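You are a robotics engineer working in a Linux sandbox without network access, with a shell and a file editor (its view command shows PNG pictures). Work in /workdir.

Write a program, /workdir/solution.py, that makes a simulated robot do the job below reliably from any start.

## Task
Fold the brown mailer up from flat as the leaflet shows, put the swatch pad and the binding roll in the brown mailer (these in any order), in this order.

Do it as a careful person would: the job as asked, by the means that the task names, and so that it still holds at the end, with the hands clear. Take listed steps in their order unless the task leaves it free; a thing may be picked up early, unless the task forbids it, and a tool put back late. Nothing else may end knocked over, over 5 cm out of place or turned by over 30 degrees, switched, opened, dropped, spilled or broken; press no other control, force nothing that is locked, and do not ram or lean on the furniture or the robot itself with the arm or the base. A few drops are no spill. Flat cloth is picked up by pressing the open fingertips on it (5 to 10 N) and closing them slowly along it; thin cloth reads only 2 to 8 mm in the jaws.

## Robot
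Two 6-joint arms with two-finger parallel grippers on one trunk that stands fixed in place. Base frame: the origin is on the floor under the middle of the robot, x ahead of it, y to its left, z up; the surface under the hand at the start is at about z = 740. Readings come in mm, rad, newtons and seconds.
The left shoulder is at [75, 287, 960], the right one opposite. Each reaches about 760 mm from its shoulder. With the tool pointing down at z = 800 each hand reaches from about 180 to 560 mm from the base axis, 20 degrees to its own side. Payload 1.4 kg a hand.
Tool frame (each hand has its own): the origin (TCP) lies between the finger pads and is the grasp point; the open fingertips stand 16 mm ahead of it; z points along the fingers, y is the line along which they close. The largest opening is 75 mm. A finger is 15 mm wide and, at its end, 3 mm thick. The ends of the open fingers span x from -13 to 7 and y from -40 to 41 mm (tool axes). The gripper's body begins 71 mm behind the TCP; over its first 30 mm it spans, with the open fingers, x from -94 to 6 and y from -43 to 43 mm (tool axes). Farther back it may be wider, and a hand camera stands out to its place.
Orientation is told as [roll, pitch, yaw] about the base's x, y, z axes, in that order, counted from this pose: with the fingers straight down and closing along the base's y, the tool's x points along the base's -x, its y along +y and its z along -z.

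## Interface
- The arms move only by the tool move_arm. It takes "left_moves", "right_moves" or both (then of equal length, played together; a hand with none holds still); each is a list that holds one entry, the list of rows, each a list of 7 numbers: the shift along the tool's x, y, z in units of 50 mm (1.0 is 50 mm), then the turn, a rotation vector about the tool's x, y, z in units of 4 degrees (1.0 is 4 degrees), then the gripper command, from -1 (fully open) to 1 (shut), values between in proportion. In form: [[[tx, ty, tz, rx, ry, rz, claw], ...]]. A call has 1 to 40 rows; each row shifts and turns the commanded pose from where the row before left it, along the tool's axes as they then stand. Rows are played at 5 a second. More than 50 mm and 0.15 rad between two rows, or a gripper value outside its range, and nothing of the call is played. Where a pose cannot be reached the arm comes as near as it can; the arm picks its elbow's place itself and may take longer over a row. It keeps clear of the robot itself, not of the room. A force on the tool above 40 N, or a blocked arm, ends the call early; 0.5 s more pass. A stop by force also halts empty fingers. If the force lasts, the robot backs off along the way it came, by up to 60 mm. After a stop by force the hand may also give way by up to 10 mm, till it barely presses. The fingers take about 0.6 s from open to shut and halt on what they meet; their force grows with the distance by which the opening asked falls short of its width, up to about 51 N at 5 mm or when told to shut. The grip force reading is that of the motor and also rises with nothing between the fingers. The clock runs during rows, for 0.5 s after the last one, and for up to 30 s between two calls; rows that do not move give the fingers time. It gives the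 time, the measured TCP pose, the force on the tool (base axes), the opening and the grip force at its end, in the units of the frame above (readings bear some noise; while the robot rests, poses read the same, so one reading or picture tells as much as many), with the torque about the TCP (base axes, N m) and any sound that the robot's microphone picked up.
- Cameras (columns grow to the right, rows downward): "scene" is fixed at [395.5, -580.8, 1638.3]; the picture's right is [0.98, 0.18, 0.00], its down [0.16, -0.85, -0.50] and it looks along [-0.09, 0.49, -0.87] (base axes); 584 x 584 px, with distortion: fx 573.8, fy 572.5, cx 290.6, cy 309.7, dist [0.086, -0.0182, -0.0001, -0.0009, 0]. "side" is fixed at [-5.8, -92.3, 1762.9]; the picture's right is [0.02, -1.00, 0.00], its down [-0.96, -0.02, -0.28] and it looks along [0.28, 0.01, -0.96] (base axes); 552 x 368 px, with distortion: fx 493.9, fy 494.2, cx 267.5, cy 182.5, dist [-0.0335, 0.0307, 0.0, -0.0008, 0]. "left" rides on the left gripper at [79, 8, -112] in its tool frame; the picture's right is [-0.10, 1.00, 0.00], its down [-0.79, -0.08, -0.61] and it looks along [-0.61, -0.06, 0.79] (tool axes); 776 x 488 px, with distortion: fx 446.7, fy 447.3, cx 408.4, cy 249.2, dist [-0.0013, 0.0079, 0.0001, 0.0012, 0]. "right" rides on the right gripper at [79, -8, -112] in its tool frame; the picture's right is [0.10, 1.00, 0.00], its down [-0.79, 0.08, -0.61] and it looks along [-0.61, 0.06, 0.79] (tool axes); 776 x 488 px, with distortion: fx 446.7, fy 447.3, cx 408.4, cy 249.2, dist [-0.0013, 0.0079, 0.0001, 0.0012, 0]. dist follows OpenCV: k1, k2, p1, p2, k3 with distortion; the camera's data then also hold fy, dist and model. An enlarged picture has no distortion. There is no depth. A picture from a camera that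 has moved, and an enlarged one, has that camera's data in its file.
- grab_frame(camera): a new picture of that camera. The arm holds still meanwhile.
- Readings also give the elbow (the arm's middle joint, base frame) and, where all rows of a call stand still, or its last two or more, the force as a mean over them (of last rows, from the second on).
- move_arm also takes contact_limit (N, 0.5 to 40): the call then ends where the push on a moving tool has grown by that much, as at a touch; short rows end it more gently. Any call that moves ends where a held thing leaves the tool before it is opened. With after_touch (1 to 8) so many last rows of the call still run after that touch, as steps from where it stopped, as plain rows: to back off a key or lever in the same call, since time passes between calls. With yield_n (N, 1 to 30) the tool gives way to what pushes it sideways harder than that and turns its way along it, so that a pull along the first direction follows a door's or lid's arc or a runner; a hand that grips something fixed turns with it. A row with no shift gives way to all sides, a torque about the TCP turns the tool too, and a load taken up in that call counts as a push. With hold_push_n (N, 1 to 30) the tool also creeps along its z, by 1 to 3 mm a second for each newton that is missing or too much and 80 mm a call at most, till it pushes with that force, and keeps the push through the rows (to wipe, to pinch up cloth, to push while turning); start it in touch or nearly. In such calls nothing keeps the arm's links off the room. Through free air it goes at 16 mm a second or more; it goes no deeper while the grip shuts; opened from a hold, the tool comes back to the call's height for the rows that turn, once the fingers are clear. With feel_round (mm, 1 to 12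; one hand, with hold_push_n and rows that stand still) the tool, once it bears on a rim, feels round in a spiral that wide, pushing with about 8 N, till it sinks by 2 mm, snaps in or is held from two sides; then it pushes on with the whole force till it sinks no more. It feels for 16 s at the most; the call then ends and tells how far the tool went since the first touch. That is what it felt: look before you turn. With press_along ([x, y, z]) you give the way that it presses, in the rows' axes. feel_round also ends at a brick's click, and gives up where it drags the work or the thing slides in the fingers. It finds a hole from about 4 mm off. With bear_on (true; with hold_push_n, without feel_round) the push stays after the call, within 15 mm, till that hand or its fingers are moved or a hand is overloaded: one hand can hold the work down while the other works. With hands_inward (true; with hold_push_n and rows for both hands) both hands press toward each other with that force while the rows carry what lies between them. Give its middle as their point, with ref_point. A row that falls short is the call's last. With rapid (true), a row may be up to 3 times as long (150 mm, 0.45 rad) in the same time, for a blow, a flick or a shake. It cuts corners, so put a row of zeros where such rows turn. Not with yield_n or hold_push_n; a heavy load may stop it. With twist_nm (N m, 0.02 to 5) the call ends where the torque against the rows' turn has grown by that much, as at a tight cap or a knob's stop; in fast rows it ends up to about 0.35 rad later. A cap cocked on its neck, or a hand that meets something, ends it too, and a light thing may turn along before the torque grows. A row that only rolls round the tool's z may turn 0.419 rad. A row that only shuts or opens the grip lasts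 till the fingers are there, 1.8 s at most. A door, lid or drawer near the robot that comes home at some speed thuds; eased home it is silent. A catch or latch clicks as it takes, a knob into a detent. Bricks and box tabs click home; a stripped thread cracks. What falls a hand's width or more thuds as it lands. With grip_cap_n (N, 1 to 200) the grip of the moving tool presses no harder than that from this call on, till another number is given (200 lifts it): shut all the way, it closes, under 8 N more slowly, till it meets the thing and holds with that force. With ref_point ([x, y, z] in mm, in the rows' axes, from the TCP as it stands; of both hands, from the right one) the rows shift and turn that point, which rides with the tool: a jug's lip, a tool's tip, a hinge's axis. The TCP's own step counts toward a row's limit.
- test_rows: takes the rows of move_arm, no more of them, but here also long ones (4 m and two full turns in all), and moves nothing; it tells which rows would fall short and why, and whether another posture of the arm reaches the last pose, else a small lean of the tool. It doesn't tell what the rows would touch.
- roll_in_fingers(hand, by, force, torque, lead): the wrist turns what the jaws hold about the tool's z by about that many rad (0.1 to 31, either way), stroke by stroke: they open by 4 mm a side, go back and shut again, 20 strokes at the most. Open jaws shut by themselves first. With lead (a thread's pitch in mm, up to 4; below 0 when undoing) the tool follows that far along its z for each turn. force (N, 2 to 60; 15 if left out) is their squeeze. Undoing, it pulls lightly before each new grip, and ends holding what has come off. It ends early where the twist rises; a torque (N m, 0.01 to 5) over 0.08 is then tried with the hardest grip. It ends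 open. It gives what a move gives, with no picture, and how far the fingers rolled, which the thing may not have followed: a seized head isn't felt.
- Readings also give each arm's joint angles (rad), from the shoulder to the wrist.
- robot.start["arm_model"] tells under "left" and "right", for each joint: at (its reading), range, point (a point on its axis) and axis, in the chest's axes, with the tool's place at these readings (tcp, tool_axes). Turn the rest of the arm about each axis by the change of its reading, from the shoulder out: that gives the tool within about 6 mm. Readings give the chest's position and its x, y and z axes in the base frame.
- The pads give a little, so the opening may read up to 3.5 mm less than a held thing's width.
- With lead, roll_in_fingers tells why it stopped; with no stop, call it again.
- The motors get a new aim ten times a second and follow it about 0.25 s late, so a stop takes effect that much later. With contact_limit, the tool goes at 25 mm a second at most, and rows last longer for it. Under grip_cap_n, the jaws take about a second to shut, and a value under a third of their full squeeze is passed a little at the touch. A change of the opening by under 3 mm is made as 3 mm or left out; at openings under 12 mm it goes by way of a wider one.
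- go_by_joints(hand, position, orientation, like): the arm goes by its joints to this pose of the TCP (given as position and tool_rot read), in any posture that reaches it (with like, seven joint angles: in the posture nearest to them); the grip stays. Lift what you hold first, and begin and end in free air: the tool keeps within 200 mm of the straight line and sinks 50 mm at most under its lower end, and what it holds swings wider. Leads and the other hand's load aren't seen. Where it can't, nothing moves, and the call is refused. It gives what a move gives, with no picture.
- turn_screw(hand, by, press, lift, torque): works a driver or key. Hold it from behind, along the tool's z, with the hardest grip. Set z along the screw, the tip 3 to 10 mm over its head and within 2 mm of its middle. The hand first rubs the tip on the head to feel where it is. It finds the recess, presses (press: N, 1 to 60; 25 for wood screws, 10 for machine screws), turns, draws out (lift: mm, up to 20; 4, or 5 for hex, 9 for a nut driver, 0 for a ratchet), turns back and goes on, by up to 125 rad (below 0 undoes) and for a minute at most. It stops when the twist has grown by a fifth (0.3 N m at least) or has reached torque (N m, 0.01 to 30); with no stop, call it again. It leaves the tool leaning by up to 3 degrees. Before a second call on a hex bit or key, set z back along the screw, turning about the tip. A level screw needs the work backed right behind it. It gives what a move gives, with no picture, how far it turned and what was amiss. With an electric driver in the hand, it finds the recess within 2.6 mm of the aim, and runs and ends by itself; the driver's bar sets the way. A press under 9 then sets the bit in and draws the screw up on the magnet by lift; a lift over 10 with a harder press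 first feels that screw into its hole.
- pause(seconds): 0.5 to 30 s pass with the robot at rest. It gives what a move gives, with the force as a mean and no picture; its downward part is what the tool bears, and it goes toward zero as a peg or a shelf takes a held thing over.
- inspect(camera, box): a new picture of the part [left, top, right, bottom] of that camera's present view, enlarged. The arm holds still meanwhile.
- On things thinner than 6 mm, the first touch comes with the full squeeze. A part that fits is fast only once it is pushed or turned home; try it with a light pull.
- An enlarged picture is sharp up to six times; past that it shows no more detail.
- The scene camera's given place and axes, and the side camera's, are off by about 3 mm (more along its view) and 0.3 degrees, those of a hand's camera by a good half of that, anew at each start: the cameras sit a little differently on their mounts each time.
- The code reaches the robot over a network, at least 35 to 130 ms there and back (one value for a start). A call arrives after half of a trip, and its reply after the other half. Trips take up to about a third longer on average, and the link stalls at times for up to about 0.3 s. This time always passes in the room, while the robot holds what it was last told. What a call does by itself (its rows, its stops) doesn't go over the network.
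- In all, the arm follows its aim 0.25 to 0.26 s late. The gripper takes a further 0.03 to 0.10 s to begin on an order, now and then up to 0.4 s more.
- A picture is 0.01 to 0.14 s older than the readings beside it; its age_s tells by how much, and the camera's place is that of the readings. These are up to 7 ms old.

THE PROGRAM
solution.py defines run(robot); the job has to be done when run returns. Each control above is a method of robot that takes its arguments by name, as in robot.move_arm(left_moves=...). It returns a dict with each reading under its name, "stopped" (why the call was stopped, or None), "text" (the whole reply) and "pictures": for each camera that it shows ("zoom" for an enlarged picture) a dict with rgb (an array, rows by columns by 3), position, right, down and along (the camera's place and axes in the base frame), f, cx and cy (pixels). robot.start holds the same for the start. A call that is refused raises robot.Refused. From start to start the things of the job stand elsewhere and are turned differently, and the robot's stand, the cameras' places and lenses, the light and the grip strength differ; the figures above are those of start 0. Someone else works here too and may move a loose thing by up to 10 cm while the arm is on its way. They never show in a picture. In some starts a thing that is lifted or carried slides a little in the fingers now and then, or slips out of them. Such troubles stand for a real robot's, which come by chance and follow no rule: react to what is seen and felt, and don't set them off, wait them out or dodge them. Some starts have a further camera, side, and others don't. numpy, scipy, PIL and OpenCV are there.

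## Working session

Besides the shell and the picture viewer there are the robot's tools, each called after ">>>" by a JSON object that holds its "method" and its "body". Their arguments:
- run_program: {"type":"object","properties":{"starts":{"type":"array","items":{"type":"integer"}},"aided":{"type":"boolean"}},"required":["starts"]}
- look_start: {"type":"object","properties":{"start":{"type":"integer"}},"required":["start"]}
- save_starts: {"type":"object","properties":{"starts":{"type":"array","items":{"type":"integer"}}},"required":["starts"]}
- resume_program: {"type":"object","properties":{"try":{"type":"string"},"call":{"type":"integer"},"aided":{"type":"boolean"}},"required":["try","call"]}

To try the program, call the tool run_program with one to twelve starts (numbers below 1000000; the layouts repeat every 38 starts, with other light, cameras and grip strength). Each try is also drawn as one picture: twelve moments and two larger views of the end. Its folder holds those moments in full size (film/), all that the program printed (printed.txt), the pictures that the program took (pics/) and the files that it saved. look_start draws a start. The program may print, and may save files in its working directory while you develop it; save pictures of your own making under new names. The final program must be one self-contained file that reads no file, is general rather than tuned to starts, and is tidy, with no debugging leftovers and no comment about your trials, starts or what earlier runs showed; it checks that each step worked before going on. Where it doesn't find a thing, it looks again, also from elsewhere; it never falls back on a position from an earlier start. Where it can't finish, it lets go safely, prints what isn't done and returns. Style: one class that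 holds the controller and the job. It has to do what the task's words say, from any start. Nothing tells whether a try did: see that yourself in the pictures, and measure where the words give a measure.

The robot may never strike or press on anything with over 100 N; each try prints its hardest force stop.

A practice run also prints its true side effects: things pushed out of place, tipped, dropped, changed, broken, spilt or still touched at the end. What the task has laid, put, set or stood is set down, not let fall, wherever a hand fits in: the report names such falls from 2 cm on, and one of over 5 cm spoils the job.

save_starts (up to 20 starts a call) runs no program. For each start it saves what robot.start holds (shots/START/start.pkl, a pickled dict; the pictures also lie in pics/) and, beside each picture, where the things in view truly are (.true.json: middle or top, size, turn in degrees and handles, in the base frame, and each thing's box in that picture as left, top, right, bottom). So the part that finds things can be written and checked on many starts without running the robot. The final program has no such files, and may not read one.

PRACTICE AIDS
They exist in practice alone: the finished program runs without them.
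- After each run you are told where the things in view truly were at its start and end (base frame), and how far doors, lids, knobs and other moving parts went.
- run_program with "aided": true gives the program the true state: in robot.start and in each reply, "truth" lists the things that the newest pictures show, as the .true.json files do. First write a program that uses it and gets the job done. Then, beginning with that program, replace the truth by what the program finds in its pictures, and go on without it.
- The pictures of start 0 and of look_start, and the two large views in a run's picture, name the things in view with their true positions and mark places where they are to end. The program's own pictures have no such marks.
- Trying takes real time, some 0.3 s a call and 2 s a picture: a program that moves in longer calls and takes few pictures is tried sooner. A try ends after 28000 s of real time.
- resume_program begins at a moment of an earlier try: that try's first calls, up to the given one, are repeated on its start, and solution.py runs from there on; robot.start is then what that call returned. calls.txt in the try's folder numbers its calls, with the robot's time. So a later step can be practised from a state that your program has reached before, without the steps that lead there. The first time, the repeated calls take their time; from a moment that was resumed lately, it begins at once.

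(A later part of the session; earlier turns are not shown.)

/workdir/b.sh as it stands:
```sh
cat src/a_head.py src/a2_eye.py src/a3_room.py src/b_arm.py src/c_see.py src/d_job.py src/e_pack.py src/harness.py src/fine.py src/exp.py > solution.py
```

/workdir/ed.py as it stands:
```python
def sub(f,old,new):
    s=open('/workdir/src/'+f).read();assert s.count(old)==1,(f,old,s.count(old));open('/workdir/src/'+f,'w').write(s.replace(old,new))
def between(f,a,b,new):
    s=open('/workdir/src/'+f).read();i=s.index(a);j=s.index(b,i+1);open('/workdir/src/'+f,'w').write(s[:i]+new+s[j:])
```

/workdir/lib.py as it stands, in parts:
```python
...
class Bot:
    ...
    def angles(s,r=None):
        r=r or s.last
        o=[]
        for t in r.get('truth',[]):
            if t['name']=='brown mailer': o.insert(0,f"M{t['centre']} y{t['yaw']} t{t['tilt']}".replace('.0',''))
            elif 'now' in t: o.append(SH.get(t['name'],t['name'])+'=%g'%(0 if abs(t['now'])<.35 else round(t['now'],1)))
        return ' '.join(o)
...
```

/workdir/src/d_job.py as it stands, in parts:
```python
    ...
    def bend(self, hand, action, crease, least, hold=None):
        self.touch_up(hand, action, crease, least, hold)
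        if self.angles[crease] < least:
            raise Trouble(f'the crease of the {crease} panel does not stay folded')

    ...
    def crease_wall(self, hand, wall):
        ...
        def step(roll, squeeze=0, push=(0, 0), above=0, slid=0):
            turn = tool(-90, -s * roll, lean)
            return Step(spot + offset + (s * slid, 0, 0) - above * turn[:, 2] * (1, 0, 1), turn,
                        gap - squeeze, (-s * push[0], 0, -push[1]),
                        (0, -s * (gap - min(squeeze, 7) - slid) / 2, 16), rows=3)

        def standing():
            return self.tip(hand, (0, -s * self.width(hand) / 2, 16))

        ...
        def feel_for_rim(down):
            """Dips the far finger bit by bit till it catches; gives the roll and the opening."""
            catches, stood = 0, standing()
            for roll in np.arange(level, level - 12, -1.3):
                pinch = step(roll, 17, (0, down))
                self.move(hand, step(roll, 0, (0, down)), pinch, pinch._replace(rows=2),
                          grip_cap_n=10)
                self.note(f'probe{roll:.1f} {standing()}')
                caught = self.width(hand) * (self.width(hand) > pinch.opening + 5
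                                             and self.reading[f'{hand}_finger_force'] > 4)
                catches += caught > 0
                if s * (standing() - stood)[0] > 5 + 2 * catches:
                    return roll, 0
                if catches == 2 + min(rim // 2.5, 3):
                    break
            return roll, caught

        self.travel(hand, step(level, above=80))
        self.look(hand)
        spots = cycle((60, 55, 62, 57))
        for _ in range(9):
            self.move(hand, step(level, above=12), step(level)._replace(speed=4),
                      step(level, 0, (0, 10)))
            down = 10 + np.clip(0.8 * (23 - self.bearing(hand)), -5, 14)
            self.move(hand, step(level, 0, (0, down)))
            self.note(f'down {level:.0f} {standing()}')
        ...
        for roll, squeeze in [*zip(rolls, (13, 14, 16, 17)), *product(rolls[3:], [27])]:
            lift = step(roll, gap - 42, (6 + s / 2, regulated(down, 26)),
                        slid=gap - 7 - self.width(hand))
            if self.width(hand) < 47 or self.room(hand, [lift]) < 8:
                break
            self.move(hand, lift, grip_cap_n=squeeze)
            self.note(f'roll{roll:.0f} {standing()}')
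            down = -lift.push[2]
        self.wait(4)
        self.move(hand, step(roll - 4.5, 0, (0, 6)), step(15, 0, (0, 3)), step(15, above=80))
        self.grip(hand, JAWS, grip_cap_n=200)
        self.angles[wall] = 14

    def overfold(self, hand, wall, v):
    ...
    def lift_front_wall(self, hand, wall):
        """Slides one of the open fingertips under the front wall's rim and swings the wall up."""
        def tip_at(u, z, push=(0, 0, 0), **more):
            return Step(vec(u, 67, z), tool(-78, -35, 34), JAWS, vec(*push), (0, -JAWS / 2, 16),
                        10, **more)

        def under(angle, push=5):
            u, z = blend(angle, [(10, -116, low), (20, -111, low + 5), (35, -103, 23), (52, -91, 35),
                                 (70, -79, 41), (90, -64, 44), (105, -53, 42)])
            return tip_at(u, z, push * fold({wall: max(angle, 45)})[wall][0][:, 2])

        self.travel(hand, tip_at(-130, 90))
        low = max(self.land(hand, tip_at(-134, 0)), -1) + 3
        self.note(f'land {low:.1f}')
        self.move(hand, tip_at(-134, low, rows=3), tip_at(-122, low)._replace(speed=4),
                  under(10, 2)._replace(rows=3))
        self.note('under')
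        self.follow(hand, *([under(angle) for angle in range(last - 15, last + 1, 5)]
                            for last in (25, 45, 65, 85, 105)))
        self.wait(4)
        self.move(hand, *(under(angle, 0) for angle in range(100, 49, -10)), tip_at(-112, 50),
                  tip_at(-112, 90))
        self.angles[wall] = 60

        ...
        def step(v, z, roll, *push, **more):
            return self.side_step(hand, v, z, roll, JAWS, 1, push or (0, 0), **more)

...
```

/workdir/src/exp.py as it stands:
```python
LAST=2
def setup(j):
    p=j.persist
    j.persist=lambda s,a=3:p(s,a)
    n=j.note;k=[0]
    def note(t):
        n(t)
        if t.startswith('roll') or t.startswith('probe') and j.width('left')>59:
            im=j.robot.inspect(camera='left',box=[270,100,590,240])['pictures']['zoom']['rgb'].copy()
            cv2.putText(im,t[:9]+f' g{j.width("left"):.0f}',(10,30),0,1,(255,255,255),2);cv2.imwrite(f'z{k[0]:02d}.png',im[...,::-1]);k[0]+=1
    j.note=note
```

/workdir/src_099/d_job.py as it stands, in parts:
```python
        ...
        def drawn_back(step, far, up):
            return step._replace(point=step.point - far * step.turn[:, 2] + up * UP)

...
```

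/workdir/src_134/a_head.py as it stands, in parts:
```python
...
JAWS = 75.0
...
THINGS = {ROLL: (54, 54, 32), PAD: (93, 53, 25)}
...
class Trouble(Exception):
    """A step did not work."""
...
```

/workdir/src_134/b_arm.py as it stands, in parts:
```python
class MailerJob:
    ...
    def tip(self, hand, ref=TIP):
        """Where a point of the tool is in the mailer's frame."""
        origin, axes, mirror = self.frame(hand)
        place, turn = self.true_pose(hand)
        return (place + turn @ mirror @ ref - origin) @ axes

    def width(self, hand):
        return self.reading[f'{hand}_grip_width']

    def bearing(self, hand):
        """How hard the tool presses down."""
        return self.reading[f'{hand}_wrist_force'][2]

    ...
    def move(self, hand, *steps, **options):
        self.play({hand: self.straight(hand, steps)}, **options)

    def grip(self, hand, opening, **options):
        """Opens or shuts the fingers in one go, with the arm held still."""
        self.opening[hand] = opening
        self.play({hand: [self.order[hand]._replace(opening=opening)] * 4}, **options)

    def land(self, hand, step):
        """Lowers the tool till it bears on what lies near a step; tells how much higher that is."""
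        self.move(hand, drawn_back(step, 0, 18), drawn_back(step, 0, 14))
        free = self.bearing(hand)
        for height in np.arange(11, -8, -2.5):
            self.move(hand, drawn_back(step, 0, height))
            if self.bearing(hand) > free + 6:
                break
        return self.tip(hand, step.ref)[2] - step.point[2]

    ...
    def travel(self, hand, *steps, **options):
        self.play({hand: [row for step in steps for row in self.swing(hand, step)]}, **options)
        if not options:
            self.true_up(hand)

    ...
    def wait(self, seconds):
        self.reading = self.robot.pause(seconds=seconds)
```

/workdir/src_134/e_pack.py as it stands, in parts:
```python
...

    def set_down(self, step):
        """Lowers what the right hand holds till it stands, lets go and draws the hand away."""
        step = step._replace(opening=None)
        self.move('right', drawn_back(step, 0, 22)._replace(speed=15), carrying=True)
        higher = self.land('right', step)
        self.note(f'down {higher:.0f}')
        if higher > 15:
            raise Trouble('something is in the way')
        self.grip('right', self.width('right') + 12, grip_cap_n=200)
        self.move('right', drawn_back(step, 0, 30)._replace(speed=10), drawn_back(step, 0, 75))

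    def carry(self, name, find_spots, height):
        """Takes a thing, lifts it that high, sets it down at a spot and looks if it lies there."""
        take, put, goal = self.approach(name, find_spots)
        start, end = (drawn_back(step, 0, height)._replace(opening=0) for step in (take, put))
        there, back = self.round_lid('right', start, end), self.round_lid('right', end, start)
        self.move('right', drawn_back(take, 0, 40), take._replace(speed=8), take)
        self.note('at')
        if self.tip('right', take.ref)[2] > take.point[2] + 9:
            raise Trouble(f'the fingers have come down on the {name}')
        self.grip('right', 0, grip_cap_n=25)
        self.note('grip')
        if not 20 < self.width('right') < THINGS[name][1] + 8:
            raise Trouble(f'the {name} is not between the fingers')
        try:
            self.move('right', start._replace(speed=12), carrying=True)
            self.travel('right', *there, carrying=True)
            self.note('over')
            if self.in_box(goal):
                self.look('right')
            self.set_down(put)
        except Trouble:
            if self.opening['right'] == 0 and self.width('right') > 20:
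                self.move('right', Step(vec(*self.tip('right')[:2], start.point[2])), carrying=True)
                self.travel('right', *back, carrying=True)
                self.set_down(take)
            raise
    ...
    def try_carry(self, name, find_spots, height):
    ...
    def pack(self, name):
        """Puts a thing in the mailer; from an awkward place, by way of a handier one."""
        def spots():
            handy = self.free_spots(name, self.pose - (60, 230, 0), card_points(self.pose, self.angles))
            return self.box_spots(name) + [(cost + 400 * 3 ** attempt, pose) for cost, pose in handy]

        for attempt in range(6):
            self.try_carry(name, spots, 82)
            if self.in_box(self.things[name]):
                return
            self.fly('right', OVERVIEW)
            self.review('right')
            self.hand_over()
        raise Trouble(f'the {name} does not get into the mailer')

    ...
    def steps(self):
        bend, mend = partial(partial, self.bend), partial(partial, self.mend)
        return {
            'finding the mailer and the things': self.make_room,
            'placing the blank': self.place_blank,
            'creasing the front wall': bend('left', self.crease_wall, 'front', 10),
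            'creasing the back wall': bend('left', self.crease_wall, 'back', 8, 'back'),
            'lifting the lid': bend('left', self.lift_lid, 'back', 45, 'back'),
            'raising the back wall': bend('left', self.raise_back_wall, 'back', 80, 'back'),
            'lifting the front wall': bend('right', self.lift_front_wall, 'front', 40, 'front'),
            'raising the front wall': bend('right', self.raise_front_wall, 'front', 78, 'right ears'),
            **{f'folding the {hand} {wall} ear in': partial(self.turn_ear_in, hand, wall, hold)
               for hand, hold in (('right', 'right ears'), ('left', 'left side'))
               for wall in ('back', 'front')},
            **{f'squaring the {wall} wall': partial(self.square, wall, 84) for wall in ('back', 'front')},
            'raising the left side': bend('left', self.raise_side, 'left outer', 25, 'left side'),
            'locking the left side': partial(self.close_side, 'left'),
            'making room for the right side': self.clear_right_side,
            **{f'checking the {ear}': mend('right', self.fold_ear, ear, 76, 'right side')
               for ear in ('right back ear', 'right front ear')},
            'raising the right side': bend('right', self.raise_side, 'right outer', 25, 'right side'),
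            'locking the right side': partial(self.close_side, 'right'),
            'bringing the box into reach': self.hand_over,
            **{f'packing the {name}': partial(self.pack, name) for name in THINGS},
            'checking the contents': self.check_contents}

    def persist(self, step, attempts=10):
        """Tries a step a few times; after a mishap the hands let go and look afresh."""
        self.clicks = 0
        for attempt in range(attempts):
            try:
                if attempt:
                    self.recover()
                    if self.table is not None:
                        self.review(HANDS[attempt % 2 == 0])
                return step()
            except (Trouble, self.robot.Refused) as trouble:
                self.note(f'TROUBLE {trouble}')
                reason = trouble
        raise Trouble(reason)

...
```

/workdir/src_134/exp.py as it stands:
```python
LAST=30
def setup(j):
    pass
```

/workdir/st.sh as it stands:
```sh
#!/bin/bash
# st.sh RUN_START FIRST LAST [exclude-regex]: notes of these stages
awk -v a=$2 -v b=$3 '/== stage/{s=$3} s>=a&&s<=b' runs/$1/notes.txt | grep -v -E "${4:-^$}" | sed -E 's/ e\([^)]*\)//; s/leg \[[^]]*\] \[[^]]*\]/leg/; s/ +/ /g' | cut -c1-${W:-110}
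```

View /workdir/v/a.png

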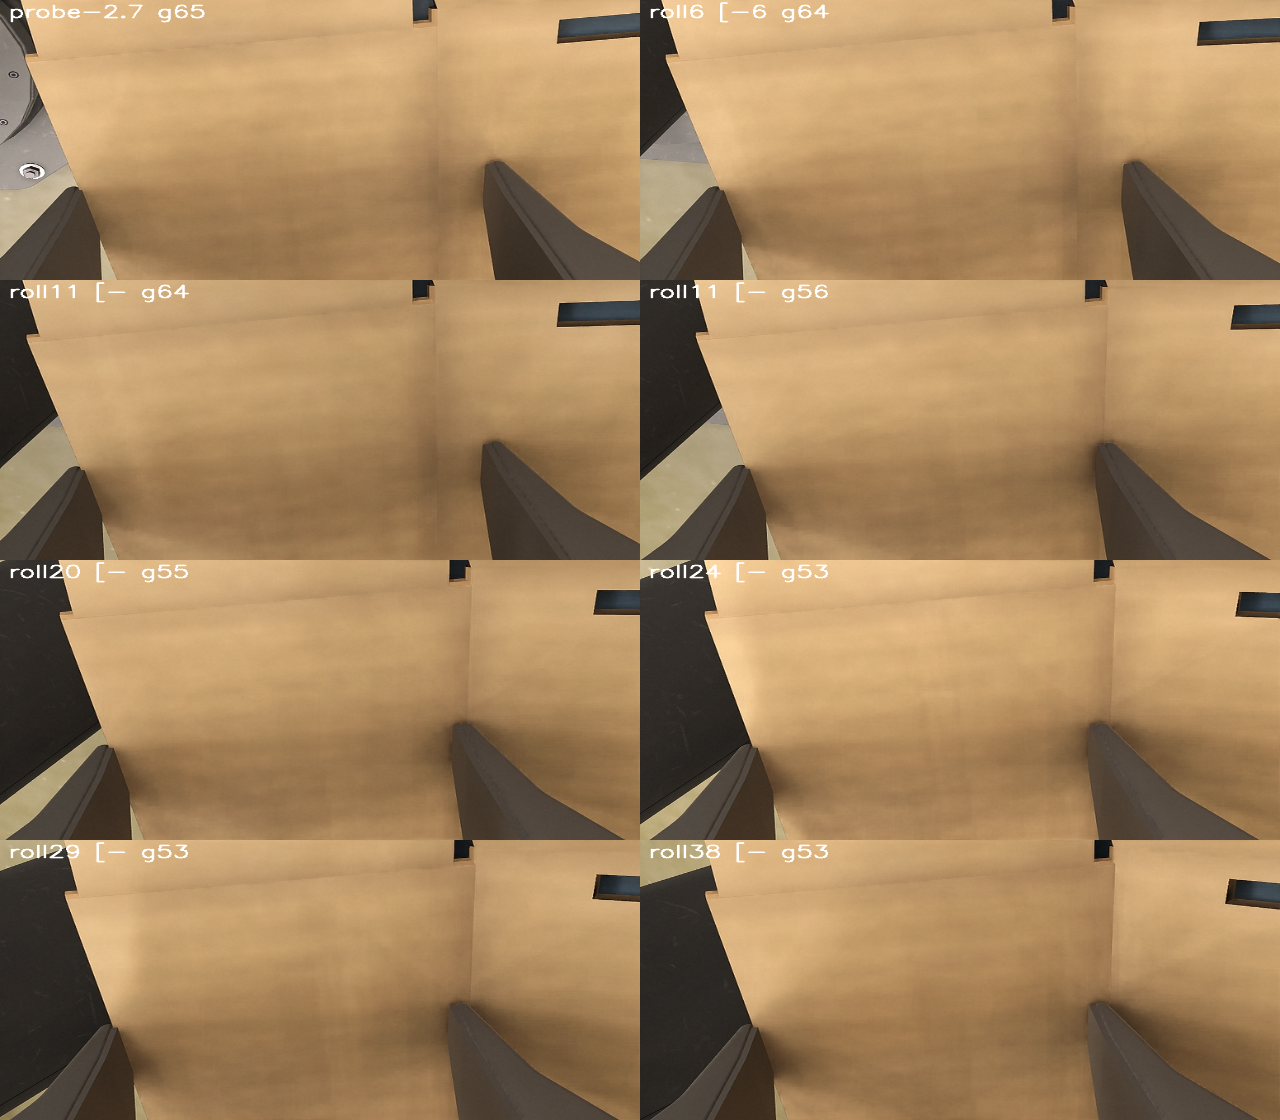

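```bash
cd /workdir && cat > e1.py <<'E'
from ed import *
between('d_job.py',"            catches, stood = 0, standing()","        self.travel(hand, step(level, above=80))","""            catches, stood = [], standing()
            for roll in np.arange(level, level - 13, -1.3):
                pinch = step(roll, 17, (0, down))
                self.move(hand, step(roll, 0, (0, down)), pinch, pinch._replace(rows=2),
                          grip_cap_n=10)
                self.note(f'probe{roll:.1f} {standing()}')
                caught = self.width(hand) * (self.width(hand) > pinch.opening + 5
                                             and self.reading[f'{hand}_finger_force'] > 4)
                catches += [caught] * bool(caught)
                if s * (standing() - stood)[0] > 5 + 2 * min(len(catches), 2):
                    return roll, 0
                if len(catches) == 3 + min(rim // 2.5, 2) or 0 < caught < max(catches or [0]) - 1.2:
                    break
            return roll, caught

""")
sub('d_job.py',"""        self.wait(4)
        self.move(hand, step(roll - 4.5, 0, (0, 6)), step(15, 0, (0, 3)), step(15, above=80))
        self.grip(hand, JAWS, grip_cap_n=200)
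        self.angles[wall] = 14
""","""        slipped = self.width(hand) < 47 and roll < 37
        self.wait(4)
        self.move(hand, step(roll - 4.5, 0, (0, 6)), step(15, 0, (0, 3)), step(15, above=80))
        self.grip(hand, JAWS, grip_cap_n=200)
        if slipped:
            raise Trouble(f'the rim of the {wall} wall slips off the finger')
        self.angles[wall] = 14
""")
sub('e_pack.py',"""bend('left', self.crease_wall, 'front', 10)""","""crease('front', 17)""")
sub('e_pack.py',"""bend('left', self.crease_wall, 'back', 8, 'back')""","""crease('back', 11, 'back')""")
sub('e_pack.py',"""        return {
            'finding""","""        crease = partial(partial, self.touch_up, 'left', self.crease_wall)
        return {
            'finding""")
sub('e_pack.py',"attempts=10","attempts=12")
# landing with a thing that may have slid
sub('b_arm.py','''    def land(self, hand, step):
        """Lowers the tool till it bears on what lies near a step; tells how much higher that is."""
        self.move(hand, drawn_back(step, 0, 18), drawn_back(step, 0, 14))
        free = self.bearing(hand)
        for height in np.arange(11, -8, -2.5):
            self.move(hand, drawn_back(step, 0, height))
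''','''    def land(self, hand, step, clear=14, **options):
        """Lowers the tool till it bears on what lies near a step; tells how much higher that is."""
        self.move(hand, drawn_back(step, 0, clear + 4), drawn_back(step, 0, clear), **options)
        free = self.bearing(hand)
        for height in np.arange(clear - 3, -8, -2.5):
            self.move(hand, drawn_back(step, 0, height), **options)
''')
sub('e_pack.py',"""        step = step._replace(opening=None)
        self.move('right', drawn_back(step, 0, 22)._replace(speed=15), carrying=True)
        higher = self.land('right', step)
        self.note(f'down {higher:.0f}')
        if higher > 15:
            raise Trouble('something is in the way')
        self.grip('right', self.width('right') + 12, grip_cap_n=200)
        self.move('right', drawn_back(step, 0, 30)._replace(speed=10), drawn_back(step, 0, 75))
""","""        step = step._replace(opening=None, speed=15)
        higher = self.land('right', step, 34, carrying=True)
        self.note(f'down {higher:.0f}')
        if higher > 27:
            raise Trouble('something is in the way')
        self.grip('right', self.width('right') + 12, grip_cap_n=200)
        self.move('right', drawn_back(step, 0, 40)._replace(speed=10), drawn_back(step, 0, 75))
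""")
sub('e_pack.py',"self.try_carry(name, spots, 82)","self.try_carry(name, spots, 90)")
E
python3 e1.py; printf 'LAST=30\ndef setup(j):\n    pass\n' > src/exp.py; sh b.sh; W=120 ./st.sh 134_start2 6 6 | head -12; W=120 ./st.sh 134_start3 6 6 | head -14; W=120 ./st.sh 134_start4 23 24;  W=120 ./st.sh 134_start10 16 16 | head -24; W=120 ./st.sh 134_start21 21 21 | head -20
```

```text
== stage 6 at 390.9
[401] hold: l(-13,41,5) F(2,-1,21) g50/0 
[402] hold: l(-13,41,5) F(2,0,21) g50/0 
[403] hold: l(-13,41,5) F(3,-1,24) g50/0 
[404] look39 n88 a0.92 front:17/18: r(-71,223,151) F(-2,0,-2) g0/45 
[416] land 4.7: r(-104,74,23) F(-6,5,13) g75/0 
[420] TROUBLE a move ended early (stopped in row 10 (right hand): the force on the tool passed its limit at 45 N (the re
[426] true: r(-71,221,151) F(-4,0,-1) g75/0 
[433] true: l(-72,222,149) F(-2,0,0) g50/0 back=88 M[-11 2 0] 
[435] look40 n192 a0.92 : l(-61,219,150) F(1,1,0) g50/0 
[445] hold: l(-11,39,6) F(3,0,17) g50/0 M[-3 0 0] 
[446] hold: l(-12,40,5) F(2,1,24) g50/0 M[-3 0 0] 
== stage 6 at 365.3
[374] hold: l(-11,39,8) F(4,1,20) g50/0 
[375] hold: l(-11,39,8) F(4,1,26) g50/0 back=90 
[376] look36 n95 a0.94 front:16/17: r(-69,221,151) F(-2,0,0) g0/28 
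[386] land 5.2: r(-104,73,24) F(-3,3,9) g75/0 
[390] TROUBLE a move ended early (stopped in row 9 (right hand): the force on the tool passed its limit at 42 N (the rea
[396] true: r(-68,221,150) F(-5,2,0) g75/0 
[402] true: l(-71,221,149) F(-1,-1,-1) g50/0 M[-9 1 0] 
[404] look37 n204 a0.92 : l(-64,219,150) F(2,0,0) g50/0 M[-4 -1 0] 
[413] hold: l(-11,40,8) F(3,0,25) g50/0 M[-4 -1 0] 
[414] look38 n150 a0.93 front:16/17: r(-66,221,150) F(4,-1,0) g75/0 
[425] land 5.1: r(-104,73,24) F(-4,3,9) g75/0 
[428] under: r(-83,71,30) F(0,0,1) g75/0 
[429] leg: r(-76,71,39) F(-3,-2,-2) g75/0 front=32 
== stage 23 at 1235.4
[1235] plan 53 [29, (-180, 0, 21), array([448.9, 97.4, 13.3])]: r(-30,-27,100) F(4,-4,0) g65/0 
 saw79 pad [ 372 -120 168] 0.81 err[-2 3 -2] z752
[1246] at: r(-123,229,13) F(-7,-7,28) g74/0 
[1253] grip: r(-119,239,13) F(-4,-2,17) g42/23 
[1258] over: r(0,33,91) F(-4,3,0) g0/0 
[1258] look80 n90 a0.93 : r(-1,33,91) F(-4,3,0) g0/0 
[1268] down -4: r(1,32,5) F(-5,3,6) g0/0 
 saw81 pad [411 137 164] 0.00 err[-21 280 -14] z752
[1273] TROUBLE the swatch pad is not where it was put: r(-27,30,101) F(4,-3,0) g65/0 
 saw82 pad [ 430 -147 170] 0.64 err[-2 -4 -8] z752
[1286] look83 n214 a0.98 : r(-69,218,149) F(2,-1,0) g75/0 
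[1288] look84 n215 a0.98 : l(-69,217,150) F(2,0,1) g50/0 
[1290] look85 n213 a0.98 : r(-67,218,149) F(-2,0,0) g75/0 
[1290] plan 67 [29, (-180, 0, 21), array([447.4, 97.8, 14.1])]: r(-67,218,149) F(-2,0,0) g75/0 
 saw86 pad [ 428 -143 176] 0.83 err[-4 0 -2] z752
[1299] at: r(-76,261,7) F(0,-1,0) g75/0 
[1301] grip: r(-75,261,6) F(-1,0,0) g53/25 
[1306] over: r(2,33,90) F(-5,4,-1) g53/24 
[1306] look87 n93 a0.92 : r(0,32,90) F(-5,4,-1) g53/24 
[1314] down 2: r(1,31,11) F(-2,1,8) g53/25 
 saw88 pad [455 102 16] 0.75 err[3 3 0] z755
== stage 24 at 1319.1
 saw89 roll [436 171 0] 0.59 err[ 1 -1 0] z759
 saw89 pad [452 99 16] 0.80 err[0 0 0] z755
== stage 16 at 1111.4
[1118] true: l(-24,45,89) F(2,0,0) g50/0 
[1125] slid: l(11,34,8) F(0,1,9) g50/0 
[1126] slid: l(13,33,8) F(3,-1,6) g50/0 M[ 7 -4 -9] 
[1128] slid: l(13,34,8) F(2,-1,7) g50/0 M[ 7 -4 -8] 
[1129] slid: l(12,33,8) F(3,0,8) g50/0 M[ 7 -4 -8] 
[1130] hold: l(12,32,8) F(-3,2,16) g50/0 M[ 7 -4 -8] 
[1131] hold: l(12,34,8) F(-2,1,20) g50/0 M[ 7 -4 -8] 
 saw73 roll [ 464 -145 0] 0.92 err[-2 -2 0] z756
 saw73 pad [ 566 -121 170] 0.57 err[-3 -1 3] z752
 saw74 roll [ 466 -145 0] 0.80 err[ 0 -2 0] z756
 saw74 pad [ 570 -123 170] 0.68 err[ 1 -3 3] z752
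[1138] plan 7 [0, (-30, 0, 21), array([ 464. , -164.8, 60. ])]: r(-132,316,169) F(3,0,0) g75/0 M[ 7 -4 -8] 
 saw75 roll [ 464 -145 0] 0.84 err[-2 -2 0] z756
[1146] at: r(4,316,10) F(-1,1,1) g75/0 M[ 7 -4 -8] 
[1151] grip: r(3,316,9) F(0,0,-1) g0/14 M[ 7 -4 -8] 
[1151] TROUBLE the binding roll is not between the fingers: r(3,316,9) F(0,0,-1) g0/14 M[ 7 -4 -8] 
 saw76 roll [ 404 -115 0] 0.97 err[ 0 -2 0] z756
[1160] plan 15 [0, (-45, 0, 21), array([ 364. , -134.8, 0. ])]: r(-76,291,128) F(2,-2,0) g75/0 M[ 7 -4 -8] 
 saw77 roll [ 404 -113 0] 0.80 err[0 0 0] z756
[1172] at: r(-50,278,10) F(-2,1,0) g75/0 M[ 7 -4 -8] 
[1174] grip: r(-50,278,10) F(0,0,2) g53/22 M[ 7 -4 -8] 
[1178] over: r(-93,293,49) F(-1,1,0) g53/22 M[ 7 -4 -8] 
[1185] down -0: r(-93,294,9) F(-2,0,7) g53/22 M[ 7 -4 -8] 
== stage 21 at 1187.1
[1187] plan 294 [29, (0, -12, 21), array([460. , -71.2, 0. ])]: r(-71,219,149) F(1,0,-1) g0/41 
 saw75 pad [550 -23 84] 0.80 err[-2 -3 1] z752
[1195] at: r(109,244,14) F(2,-1,0) g74/0 
[1200] grip: r(109,243,12) F(1,-1,0) g0/6 
[1200] TROUBLE the swatch pad is not between the fingers: r(109,243,12) F(1,-1,0) g0/6 
 saw76 pad [ 80 -318 0] 0.00 err[-407 -360 -86] z752
 saw77 pad [ 338 -122 100] 0.25 err[-149 -164 14] z752
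 saw78 pad [488 38 80] 0.74 err[ 1 -4 -6] z752
[1215] plan 372 [29, (0, 0, 21), array([298. , 7.5, 90. ])]: r(-44,217,129) F(-4,3,0) g75/0 
 saw79 pad [486 36 88] 0.81 err[-1 -6 2] z752
[1223] at: r(49,177,7) F(-1,0,0) g75/0 
[1226] grip: r(49,176,7) F(-1,1,0) g53/21 
[1229] over: r(-142,190,47) F(2,0,-1) g53/21 
[1237] down -2: r(-142,188,4) F(0,1,8) g53/26 
 saw80 pad [300 8 88] 0.83 err[ 1 -3 0] z752
[1257] slid: l(18,37,12) F(-3,4,13) g50/1 M[7 0 0] 
[1259] slid: l(20,39,12) F(0,5,9) g50/0 M[14 10 2] 
[1260] slid: l(20,40,12) F(1,4,10) g50/1 M[18 17 3] 
[1261] slid: l(21,38,12) F(0,5,12) g51/2 M[17 14 3] 
```

```bash
cd /workdir && cat > e1.py <<'E'
from ed import *
sub('d_job.py',"""        self.move(hand, tip_at(-134, low, rows=3), tip_at(-122, low)._replace(speed=4),""",
"""        self.move(hand, tip_at(-134, low + 5, rows=3), tip_at(-122, low + 1)._replace(speed=4),""")
sub('e_pack.py',"""        if self.tip('right', take.ref)[2] > take.point[2] + 9:""","""        if self.tip('right', take.ref)[2] > take.point[2] + 9 or self.bearing('right') > 20:""")
sub('e_pack.py',"""        if not 20 < self.width('right') < THINGS[name][1] + 8:
            raise Trouble(f'the {name} is not between the fingers')
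        try:
            self.move('right', start._replace(speed=12), carrying=True)
            self.travel('right', *there, carrying=True)
            self.note('over')
""","""        self.check_grip(name)
        try:
            self.move('right', start._replace(speed=12), carrying=True)
            self.travel('right', *there, carrying=True)
            self.note('over')
            self.check_grip(name)
""")
sub('e_pack.py',"""    def set_down(self, step):""","""    def check_grip(self, name):
        if not 20 < self.width('right') < THINGS[name][1] + 8:
            raise Trouble(f'the {name} is not between the fingers')

    def set_down(self, step):""")
E
python3 e1.py; sh b.sh; for x in "10 19" "21 19" "8 14" "8 19" "12 14"; do set -- $x; echo "# $x"; W=70 ./st.sh 134_start$1 $2 $2 'true:|hold|==' | sed -E 's/^\[[0-9]+\] //' | awk '{print} /TROUBLE/{exit}' | paste - - - ; done
```

```text
# 10 19
look81 n189 a0.99 Ro:-0/0: r(-73,219,148) F(2,-1,0) g75/0 	look82 n41 a1.00 : r(-11,187,100) F(-2,1,0) g75/0 	rim 2.3: r(-19,186,12) F(-2,11,9) g75/0 
lift4: r(-19,187,14) F(2,5,-2) g75/0 	lift12: r(-19,187,22) F(-1,6,-1) g75/0 Ro=3 Rt=2 Ri=2 	lift22: r(-18,185,33) F(1,6,-1) g75/0 Rt=7 Ri=7 
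lift31: r(-18,182,41) F(-2,8,1) g75/0 Ro=5 Rt=10 Ri=10 	lift38: r(-18,179,47) F(0,7,1) g75/0 Rt=14 Ri=13 	lift43: r(-11,153,60) F(0,0,0) g75/0 Ro=1 Rt=-0 Ri=-1 
held: r(-10,151,60) F(1,0,0) g75/0 	free: r(-14,214,60) F(0,0,0) g75/0 	under 3.3: r(-14,181,36) F(-3,1,0) g75/0 
up: r(-13,73,105) F(-2,3,0) g75/0 	look83 n175 a0.99 Ro:-2/1: r(-74,217,149) F(-1,3,-1) g75/0 	TROUBLE the crease of the right outer panel does not stay folde
# 21 19
look66 n210 a0.99 Ro:0/0: r(-72,217,150) F(-1,1,0) g75/0 	look67 n44 a0.97 : r(-3,190,101) F(1,-1,0) g75/0 	rim -3.0: r(-13,187,6) F(-4,10,10) g75/0 
lift4: r(-10,183,10) F(-1,5,-1) g75/1 	lift12: r(-10,183,18) F(0,4,-2) g75/1 Ro=3 Ri=2 Rt=2 	lift22: r(-10,182,28) F(1,4,0) g75/0 Ro=4 Ri=5 Rt=5 
lift31: r(-10,179,37) F(-4,9,1) g75/0 Ri=8 Rt=9 	lift38: r(-10,177,43) F(-1,8,1) g75/0 Ri=12 Rt=12 	lift43: r(-10,174,48) F(-2,8,1) g75/0 Ri=14 Rt=14 
lift47: r(-7,153,59) F(-1,1,1) g75/0 Ro=-0 Ri=-1 Rt=4 	held: r(-6,146,61) F(-1,1,0) g75/0 	free: r(-6,216,60) F(1,-1,-1) g75/0 
under -5.2: r(-7,181,28) F(-1,1,2) g75/0 	up: r(-5,76,98) F(-2,2,1) g75/0 	look68 n194 a0.98 Ro:-2/0: r(-73,219,150) F(2,0,0) g75/0 
TROUBLE the crease of the right outer panel does not stay folde		
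# 8 14
look75 n210 a0.98 Lo:0/0: l(-70,218,152) F(-1,0,0) g75/0 	look76 n54 a1.00 : l(-13,188,102) F(0,0,1) g75/0 	rim 2.9: l(-19,187,13) F(2,11,3) g75/0 M[-1 -4 0] 
rim 2.2: l(-19,187,13) F(0,10,1) g75/0 M[-1 -4 0] 	rim 1.0: l(-19,187,12) F(-1,10,7) g75/0 M[-1 -4 0] 	lift4: l(-19,188,15) F(-1,6,-1) g75/0 Lo=2 M[-1 -4 0] 
lift12: l(-19,187,23) F(-1,8,-1) g75/0 Lt=3 Li=2 M[-1 -4 0] 	lift22: l(-16,167,38) F(1,0,-1) g75/0 Lt=1 Li=1 M[-1 -4 0] 	lift31: l(-15,161,48) F(0,1,0) g75/0 M[-1 -4 0] 
lift38: l(-15,157,55) F(0,1,-1) g75/0 M[-1 -4 0] 	lift43: l(-15,153,59) F(0,0,-1) g75/0 M[-1 -4 0] 	held: l(-14,153,60) F(1,0,-1) g75/0 M[-1 -4 0] 
free: l(-15,215,62) F(1,0,0) g75/0 M[-1 -4 0] 	under 3.6: l(-16,180,36) F(0,1,-1) g75/0 M[-1 -4 0] 	up: l(-15,74,109) F(1,1,0) g75/0 M[ 0 -4 0] 
look77 n194 a0.99 Lo:-2/0: l(-69,220,152) F(0,0,0) g75/0 	TROUBLE the crease of the left outer panel does not stay folded	
# 8 19
look89 n198 a0.98 Ro:0/0: r(-69,219,151) F(-1,1,0) g75/0 	look90 n47 a1.00 : r(-13,189,101) F(-3,2,0) g75/0 	rim -0.4: r(-19,175,13) F(-3,7,7) g75/2 
lift4: r(-18,177,16) F(-1,4,-1) g75/2 Ro=2 	lift12: r(-17,177,23) F(-1,3,-1) g75/2 Ri=2 Rt=2 Ro=3 	lift22: r(-17,176,33) F(-1,5,-1) g75/2 Ri=4 Rt=4 Ro=6 
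lift31: r(-17,174,41) F(-1,5,0) g75/2 Ri=7 Rt=8 Ro=7 	lift38: r(-17,172,48) F(-2,4,0) g75/2 Ri=9 Rt=10 	lift43: r(-17,168,53) F(-1,5,1) g75/2 Ri=12 Rt=13 Ro=9 
lift47: r(-17,166,57) F(-3,6,1) g75/2 Ri=14 Rt=15 	lift50: r(-17,163,59) F(-1,6,0) g75/2 Rt=18 	held: r(-17,163,60) F(-2,4,1) g75/1 
free: r(-14,217,62) F(-2,-1,1) g75/0 Ri=-1 Rt=4 Ro=0 	under 0.9: r(-15,189,28) F(-2,4,1) g75/2 	up: r(-15,75,105) F(-2,0,1) g75/0 
look91 n197 a0.96 Ro:-1/0: r(-72,221,150) F(0,0,-1) g75/0 	TROUBLE the crease of the right outer panel does not stay folde	
# 12 14
look56 n196 a0.98 Lo:-0/0: l(-70,218,151) F(-1,-1,0) g75/0 	look57 n45 a1.00 : l(-15,191,99) F(0,0,1) g75/0 	rim 0.4: l(-13,191,11) F(-2,12,13) g75/0 
rim 1.7: l(-13,190,12) F(-1,9,6) g75/0 	lift4: l(-14,189,15) F(1,7,-2) g75/0 Lo=2 	lift12: l(-14,188,23) F(1,7,-1) g75/1 Lt=3 Li=3 
lift22: l(-15,185,32) F(-1,7,0) g75/1 Lt=8 Li=7 	lift31: l(-14,183,41) F(0,7,1) g75/1 Lo=6 Lt=10 Li=10 	lift38: l(-13,180,47) F(1,9,-2) g75/0 Lo=9 back=87 Lw=11 
lift43: l(-14,175,54) F(0,7,0) g75/0 Lo=7 Lt=16 Li=15 Lw=4 	lift47: l(-14,170,58) F(2,5,1) g75/0 Lo=4 Lt=28 	held: l(-15,166,59) F(1,4,2) g75/0 Lo=-0 Lt=37 
free: l(-14,216,60) F(-2,-1,0) g75/0 Lt=17 Li=0 	under 0.8: l(-17,182,31) F(1,2,0) g75/0 	up: l(-14,78,103) F(1,3,0) g75/0 Lo=52 Lt=76 Li=10 
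look58 n160 a0.90 Lo:39/27: l(-68,220,151) F(2,0,-1) g75/0 Lo=27		
```

```bash
cd /workdir && for x in "3 15" "3 20" "10 15"; do set -- $x; echo "# $x"; W=75 ./st.sh 134_start$1 $2 $2 'true:|hold|==' | sed -E 's/^\[[0-9]+\] //' | paste - - - ; done
```

```text
# 3 15
look59 n158 a0.91 : l(-69,220,149) F(0,-1,0) g75/0 	160,50: l(-14,163,47) F(2,2,-1) g13/0 Lo=31 Lt=49 	128,56: l(-15,126,59) F(1,4,6) g13/1 Lo=72 Lt=57 
108,65: l(-15,110,65) F(0,1,0) g13/0 Lo=89 Lt=50 	103,65: l(-13,110,63) F(1,8,4) g13/0 Lfe=100 Lo=91 Lt=68 Lbe=100 	100,62: l(-13,107,62) F(0,9,17) g13/0 Lt=95 
98,60: l(-14,105,62) F(1,7,27) g13/0 Li=1 	held: l(-14,105,62) F(1,7,26) g13/0 Lt=97 	108,68: l(-14,112,67) F(2,0,0) g13/0 Lfe=95 Lo=84 Lt=62 Li=3 Lbe=93 
103,68: l(-15,94,69) F(-3,3,2) g13/1 Lo=90 Lt=65 Li=5 	110,76: l(-16,115,74) F(1,0,1) g13/0 Lo=69 Lt=69 	175,85: l(-14,180,83) F(-1,0,0) g13/0 Lo=51 Lt=56 
150,66: l(-15,170,41) F(1,1,-1) g66/0 	122,74: l(-15,140,50) F(1,0,-1) g66/0 Lo=64 	104,77: l(-14,120,57) F(0,1,-1) g58/0 Lo=74 Lt=58 
86,76: l(-15,98,61) F(3,0,0) g49/0 Lo=82 Lt=65 	68,70: l(-15,87,57) F(2,6,2) g46/1 Lo=90 Lt=74 	67,59: l(-15,86,50) F(-2,3,1) g44/2 Lt=92 Li=9 
69,43: l(-14,88,40) F(-2,4,8) g35/2 Lt=99 Li=30 	73,30: l(-14,90,31) F(-2,2,5) g32/2 Lfe=93 Li=46 	85,23: l(-14,96,27) F(-3,1,13) g23/6 Li=60 Lbe=91 
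pinch: l(-13,95,28) F(0,6,13) g18/48 Lt=84 Li=80 	pinch: l(-14,100,16) F(-2,4,3) g8/44 Lfe=90 Lt=69 Li=111 back=86 lid=	regrip: l(-15,101,15) F(-2,1,2) g8/34 Lbe=90 
slide26: l(-15,101,13) F(1,1,28) g8/34 	slide22: l(-15,102,12) F(1,1,33) g8/34 Lt=70 	press14: l(-12,97,67) F(0,2,20) g0/38 Li=109 
press22: l(-13,98,66) F(1,2,24) g0/39 	TROUBLE the tabs of the left side do not click home: l(-69,219,148) F	look60 n151 a0.90 : l(-64,223,148) F(0,1,0) g0/39 Rfe=87 M[-3 -2 0] 
look61 n131 a0.96 : l(-71,221,148) F(2,0,0) g0/39 M[0 4 0] 	150,66: l(-15,170,41) F(0,1,0) g66/0 M[0 4 0] 	122,74: l(-15,141,51) F(2,2,-2) g63/0 M[0 4 0] 
104,77: l(-15,119,58) F(1,0,0) g57/0 M[0 4 0] 	86,76: l(-15,98,61) F(2,0,0) g50/0 M[0 4 0] 	68,70: l(-15,91,55) F(0,8,4) g45/2 Lt=69 M[0 4 0] 
67,59: l(-15,90,48) F(1,3,1) g42/1 Lt=58 Li=65 M[0 4 0] 	69,43: l(-15,92,38) F(0,3,2) g36/1 Lt=64 Li=71 M[0 4 0] 	73,30: l(-15,94,32) F(-1,3,3) g33/1 Lt=70 Li=76 M[0 4 0] 
85,23: l(-15,100,24) F(0,1,3) g20/2 Lfe=93 Lt=79 Li=86 Lbe=92 M[0 4 0	pinch: l(-16,105,22) F(1,3,3) g8/54 Lfe=90 Lt=68 Li=112 Lbe=90 M[0 4 	regrip: l(-16,105,21) F(2,1,2) g9/21 M[1 4 0] 
slide26: l(-15,106,19) F(2,1,28) g9/22 Lt=80 Li=101 M[1 4 0] CLICKCLI	press14: l(-6,92,55) F(1,0,2) g0/42 Li=99 back=88 M[1 4 0] 	press22: l(-23,96,45) F(-2,1,1) g0/42 M[1 4 0] 
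look62 n171 a0.97 : l(-71,214,149) F(1,1,0) g0/42 		
# 3 20
look71 n145 a0.76 : r(-70,219,148) F(2,0,0) g75/0 	160,50: r(-15,163,47) F(0,1,0) g13/0 Ro=35 Rt=33 	128,56: r(-15,129,57) F(-4,3,3) g13/0 Ro=70 
108,61: r(-16,109,62) F(-5,2,4) g13/0 Rfe=90 Ro=90 	103,61: r(-14,106,62) F(-2,10,10) g13/0 Rfe=92 Rt=53 Rbe=92 	100,58: r(-11,103,61) F(-2,8,21) g13/0 Rfe=94 Rt=98 Rbe=94 
98,56: r(-12,103,60) F(-1,8,27) g13/0 	held: r(-12,103,60) F(0,6,27) g13/0 	108,64: r(-12,111,62) F(0,0,0) g13/0 Rfe=92 Ro=84 Rt=63 Rbe=89 
103,64: r(-14,96,65) F(-2,4,3) g14/1 Ro=90 	110,76: r(-15,115,74) F(1,0,-1) g13/0 Ro=67 	175,85: r(-15,180,82) F(4,-2,0) g13/0 Ro=52 Rt=57 
150,66: r(-15,169,42) F(-2,-1,0) g66/0 	122,74: r(-16,140,50) F(0,1,0) g63/0 Ro=56 	104,77: r(-15,119,57) F(1,1,0) g57/0 Ro=67 Rt=59 
86,76: r(-15,98,61) F(-1,1,0) g49/0 Ro=77 Rt=63 	68,70: r(-16,85,58) F(-3,4,1) g46/1 Ro=90 	67,59: r(-15,84,50) F(-2,2,1) g43/1 Rt=82 Ri=17 
69,43: r(-15,85,40) F(-2,2,4) g37/0 Rt=99 Ri=22 	73,30: r(-14,87,33) F(-2,2,3) g34/1 Ri=40 	85,23: r(-14,94,28) F(1,-1,7) g21/3 Rfe=90 Ri=60 
pinch: r(-14,92,30) F(-2,5,13) g18/48 Rt=84 Ri=79 	pinch: r(-14,96,14) F(-3,4,3) g8/54 Rt=68 Ri=112 	regrip: r(-14,97,12) F(-3,1,2) g9/25 
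press14: r(-13,96,64) F(1,-1,20) g0/42 Ro=52 Rt=57 Ri=63 	press22: r(-14,97,63) F(-2,1,26) g0/42 	TROUBLE the tabs of the right side do not click home: r(-69,217,150)
look72 n200 a0.94 : l(-63,216,149) F(0,-1,0) g50/0 	look73 n153 a0.98 : r(-70,218,149) F(3,-1,1) g0/42 	150,66: r(-15,169,42) F(-1,0,0) g66/0 
122,74: r(-15,140,51) F(-2,-1,0) g63/0 	104,77: r(-16,118,57) F(-1,0,0) g57/0 	86,76: r(-16,100,60) F(-1,2,-1) g50/0 Ro=76 
68,70: r(-16,87,57) F(-1,4,-1) g45/2 Ro=90 	67,59: r(-16,87,49) F(-3,3,1) g44/0 Ro=88 	69,43: r(-16,88,38) F(-4,4,2) g36/1 Ro=89 Rt=64 Ri=68 
73,30: r(-16,90,30) F(-4,4,1) g33/1 Rt=70 Ri=75 	85,23: r(-14,97,23) F(-4,2,0) g20/0 Rt=79 Ri=86 	pinch: r(-15,99,18) F(2,1,2) g8/54 Rt=68 Ri=112 
regrip: r(-15,100,16) F(-1,2,0) g9/33 Rt=76 Ri=104 	slide26: r(-15,101,14) F(0,1,31) g9/33 	slide22: r(-15,101,13) F(-1,0,31) g9/33 Rt=79 Ri=102 
slide19: r(-15,101,13) F(-2,2,33) g9/33 CLICKCLICK	press14: r(-13,96,64) F(0,0,17) g0/36 front=89 Rt=94 Ri=86 M[ 2 -2 0	press22: r(-14,96,64) F(0,1,26) g0/36 M[ 2 -2 0] 
look74 n166 a0.96 : r(-70,217,149) F(1,0,-1) g0/36 		
# 10 15
look69 n141 a0.77 : l(-72,218,149) F(0,1,0) g75/0 	160,50: l(-16,162,48) F(1,2,0) g14/0 Lo=37 Lt=40 	128,56: l(-16,130,59) F(2,3,4) g14/0 Lo=70 
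108,63: l(-16,112,64) F(2,2,3) g14/0 Lo=88 	103,63: l(-16,108,63) F(2,8,7) g13/0 Lo=91 Lfe=98 Lt=60 Lbe=99 	100,60: l(-16,106,61) F(-1,7,15) g13/0 Lt=90 
98,58: l(-16,105,60) F(-2,5,25) g13/0 Lt=98 Li=6 	held: l(-16,105,60) F(1,5,25) g13/0 	108,66: l(-15,112,65) F(1,0,2) g13/0 Lo=84 Lfe=93 Lt=62 Lbe=94 
103,66: l(-17,99,65) F(0,4,3) g14/1 Lo=90 Lt=67 Li=8 	100,63: l(-18,97,64) F(0,5,16) g14/0 Lt=74 	98,61: l(-18,97,63) F(-1,2,22) g14/0 Lt=80 
held: l(-18,97,63) F(-1,2,21) g14/0 	108,69: l(-16,110,69) F(2,0,1) g14/0 Lo=77 Lt=66 	103,69: l(-18,93,69) F(-2,2,2) g14/0 Lo=88 
110,76: l(-17,115,76) F(2,1,0) g14/0 Lo=68 	175,85: l(-16,181,82) F(1,1,0) g14/0 Lo=52 Lt=56 	150,66: l(-17,171,42) F(-1,-1,0) g66/0 
122,74: l(-16,142,51) F(1,2,-2) g66/0 Lo=61 	104,77: l(-17,119,58) F(-1,0,0) g58/0 Lo=71 Lt=60 	86,76: l(-18,98,63) F(1,2,1) g50/0 Lo=78 Lt=64 
68,70: l(-18,87,59) F(2,6,1) g45/2 Lo=90 Lt=69 	67,59: l(-18,87,51) F(-2,0,3) g42/0 Lt=87 Li=11 	69,43: l(-18,87,41) F(-1,1,4) g37/1 Lt=99 Li=22 
73,30: l(2,82,39) F(1,4,6) g33/2 Li=32 lid=4 M[12 -7 -9] 	85,23: l(8,88,36) F(-3,2,7) g22/4 Li=53 Lbe=93 M[12 -7 -9] 	pinch: l(20,86,41) F(0,6,10) g16/52 Li=60 M[ 13 -7 -10] 
TROUBLE a move ended early (stopped in row 1 (right hand): the force	look70 n157 a0.94 : l(-103,219,149) F(1,0,0) g27/0 M[-2 -5 -1] 	slid: r(20,28,13) F(0,1,10) g50/0 M[ 3 -2 0] 
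slid: r(26,33,14) F(2,6,11) g50/0 back=84 M[ 17 -7 -11] 	slid: r(25,31,14) F(3,3,13) g50/0 M[ 16 -7 -11] 	slid: r(25,31,14) F(3,2,13) g50/0 M[ 15 -7 -11] 
look71 n155 a0.99 : l(-125,212,150) F(-2,0,-1) g27/0 	150,66: l(-18,174,41) F(1,1,0) g66/0 	122,74: l(-19,142,50) F(2,2,-1) g64/0 
104,77: l(-18,122,56) F(2,1,-2) g59/0 Lo=58 	86,76: l(-19,103,60) F(1,2,0) g50/0 Lo=69 	68,70: l(-19,87,57) F(3,2,0) g44/1 Lo=90 
67,59: l(-19,86,50) F(4,2,-1) g44/0 Lo=88 Lt=70 Li=35 	69,43: l(-19,87,38) F(1,1,3) g36/0 Lt=84 Li=46 	73,30: l(-18,89,31) F(0,1,2) g33/1 Lt=91 Li=52 
85,23: l(-18,96,26) F(1,-1,5) g22/3 Lo=90 Lt=98 Li=61 back=86 	pinch: l(-18,99,25) F(-2,1,7) g9/48 Lt=70 Li=110 	regrip: l(-18,100,25) F(-1,0,1) g9/21 
slide26: l(-20,102,23) F(-1,0,25) g9/23 Lt=81 Li=99 CLICKCLICK	press14: l(-17,101,63) F(-1,0,16) g0/44 Lt=86 Li=94 back=88 	press22: l(-18,101,62) F(0,0,24) g0/43 Lt=91 Li=90 
look72 n163 a0.94 : l(-70,223,152) F(1,0,1) g0/43 		
```

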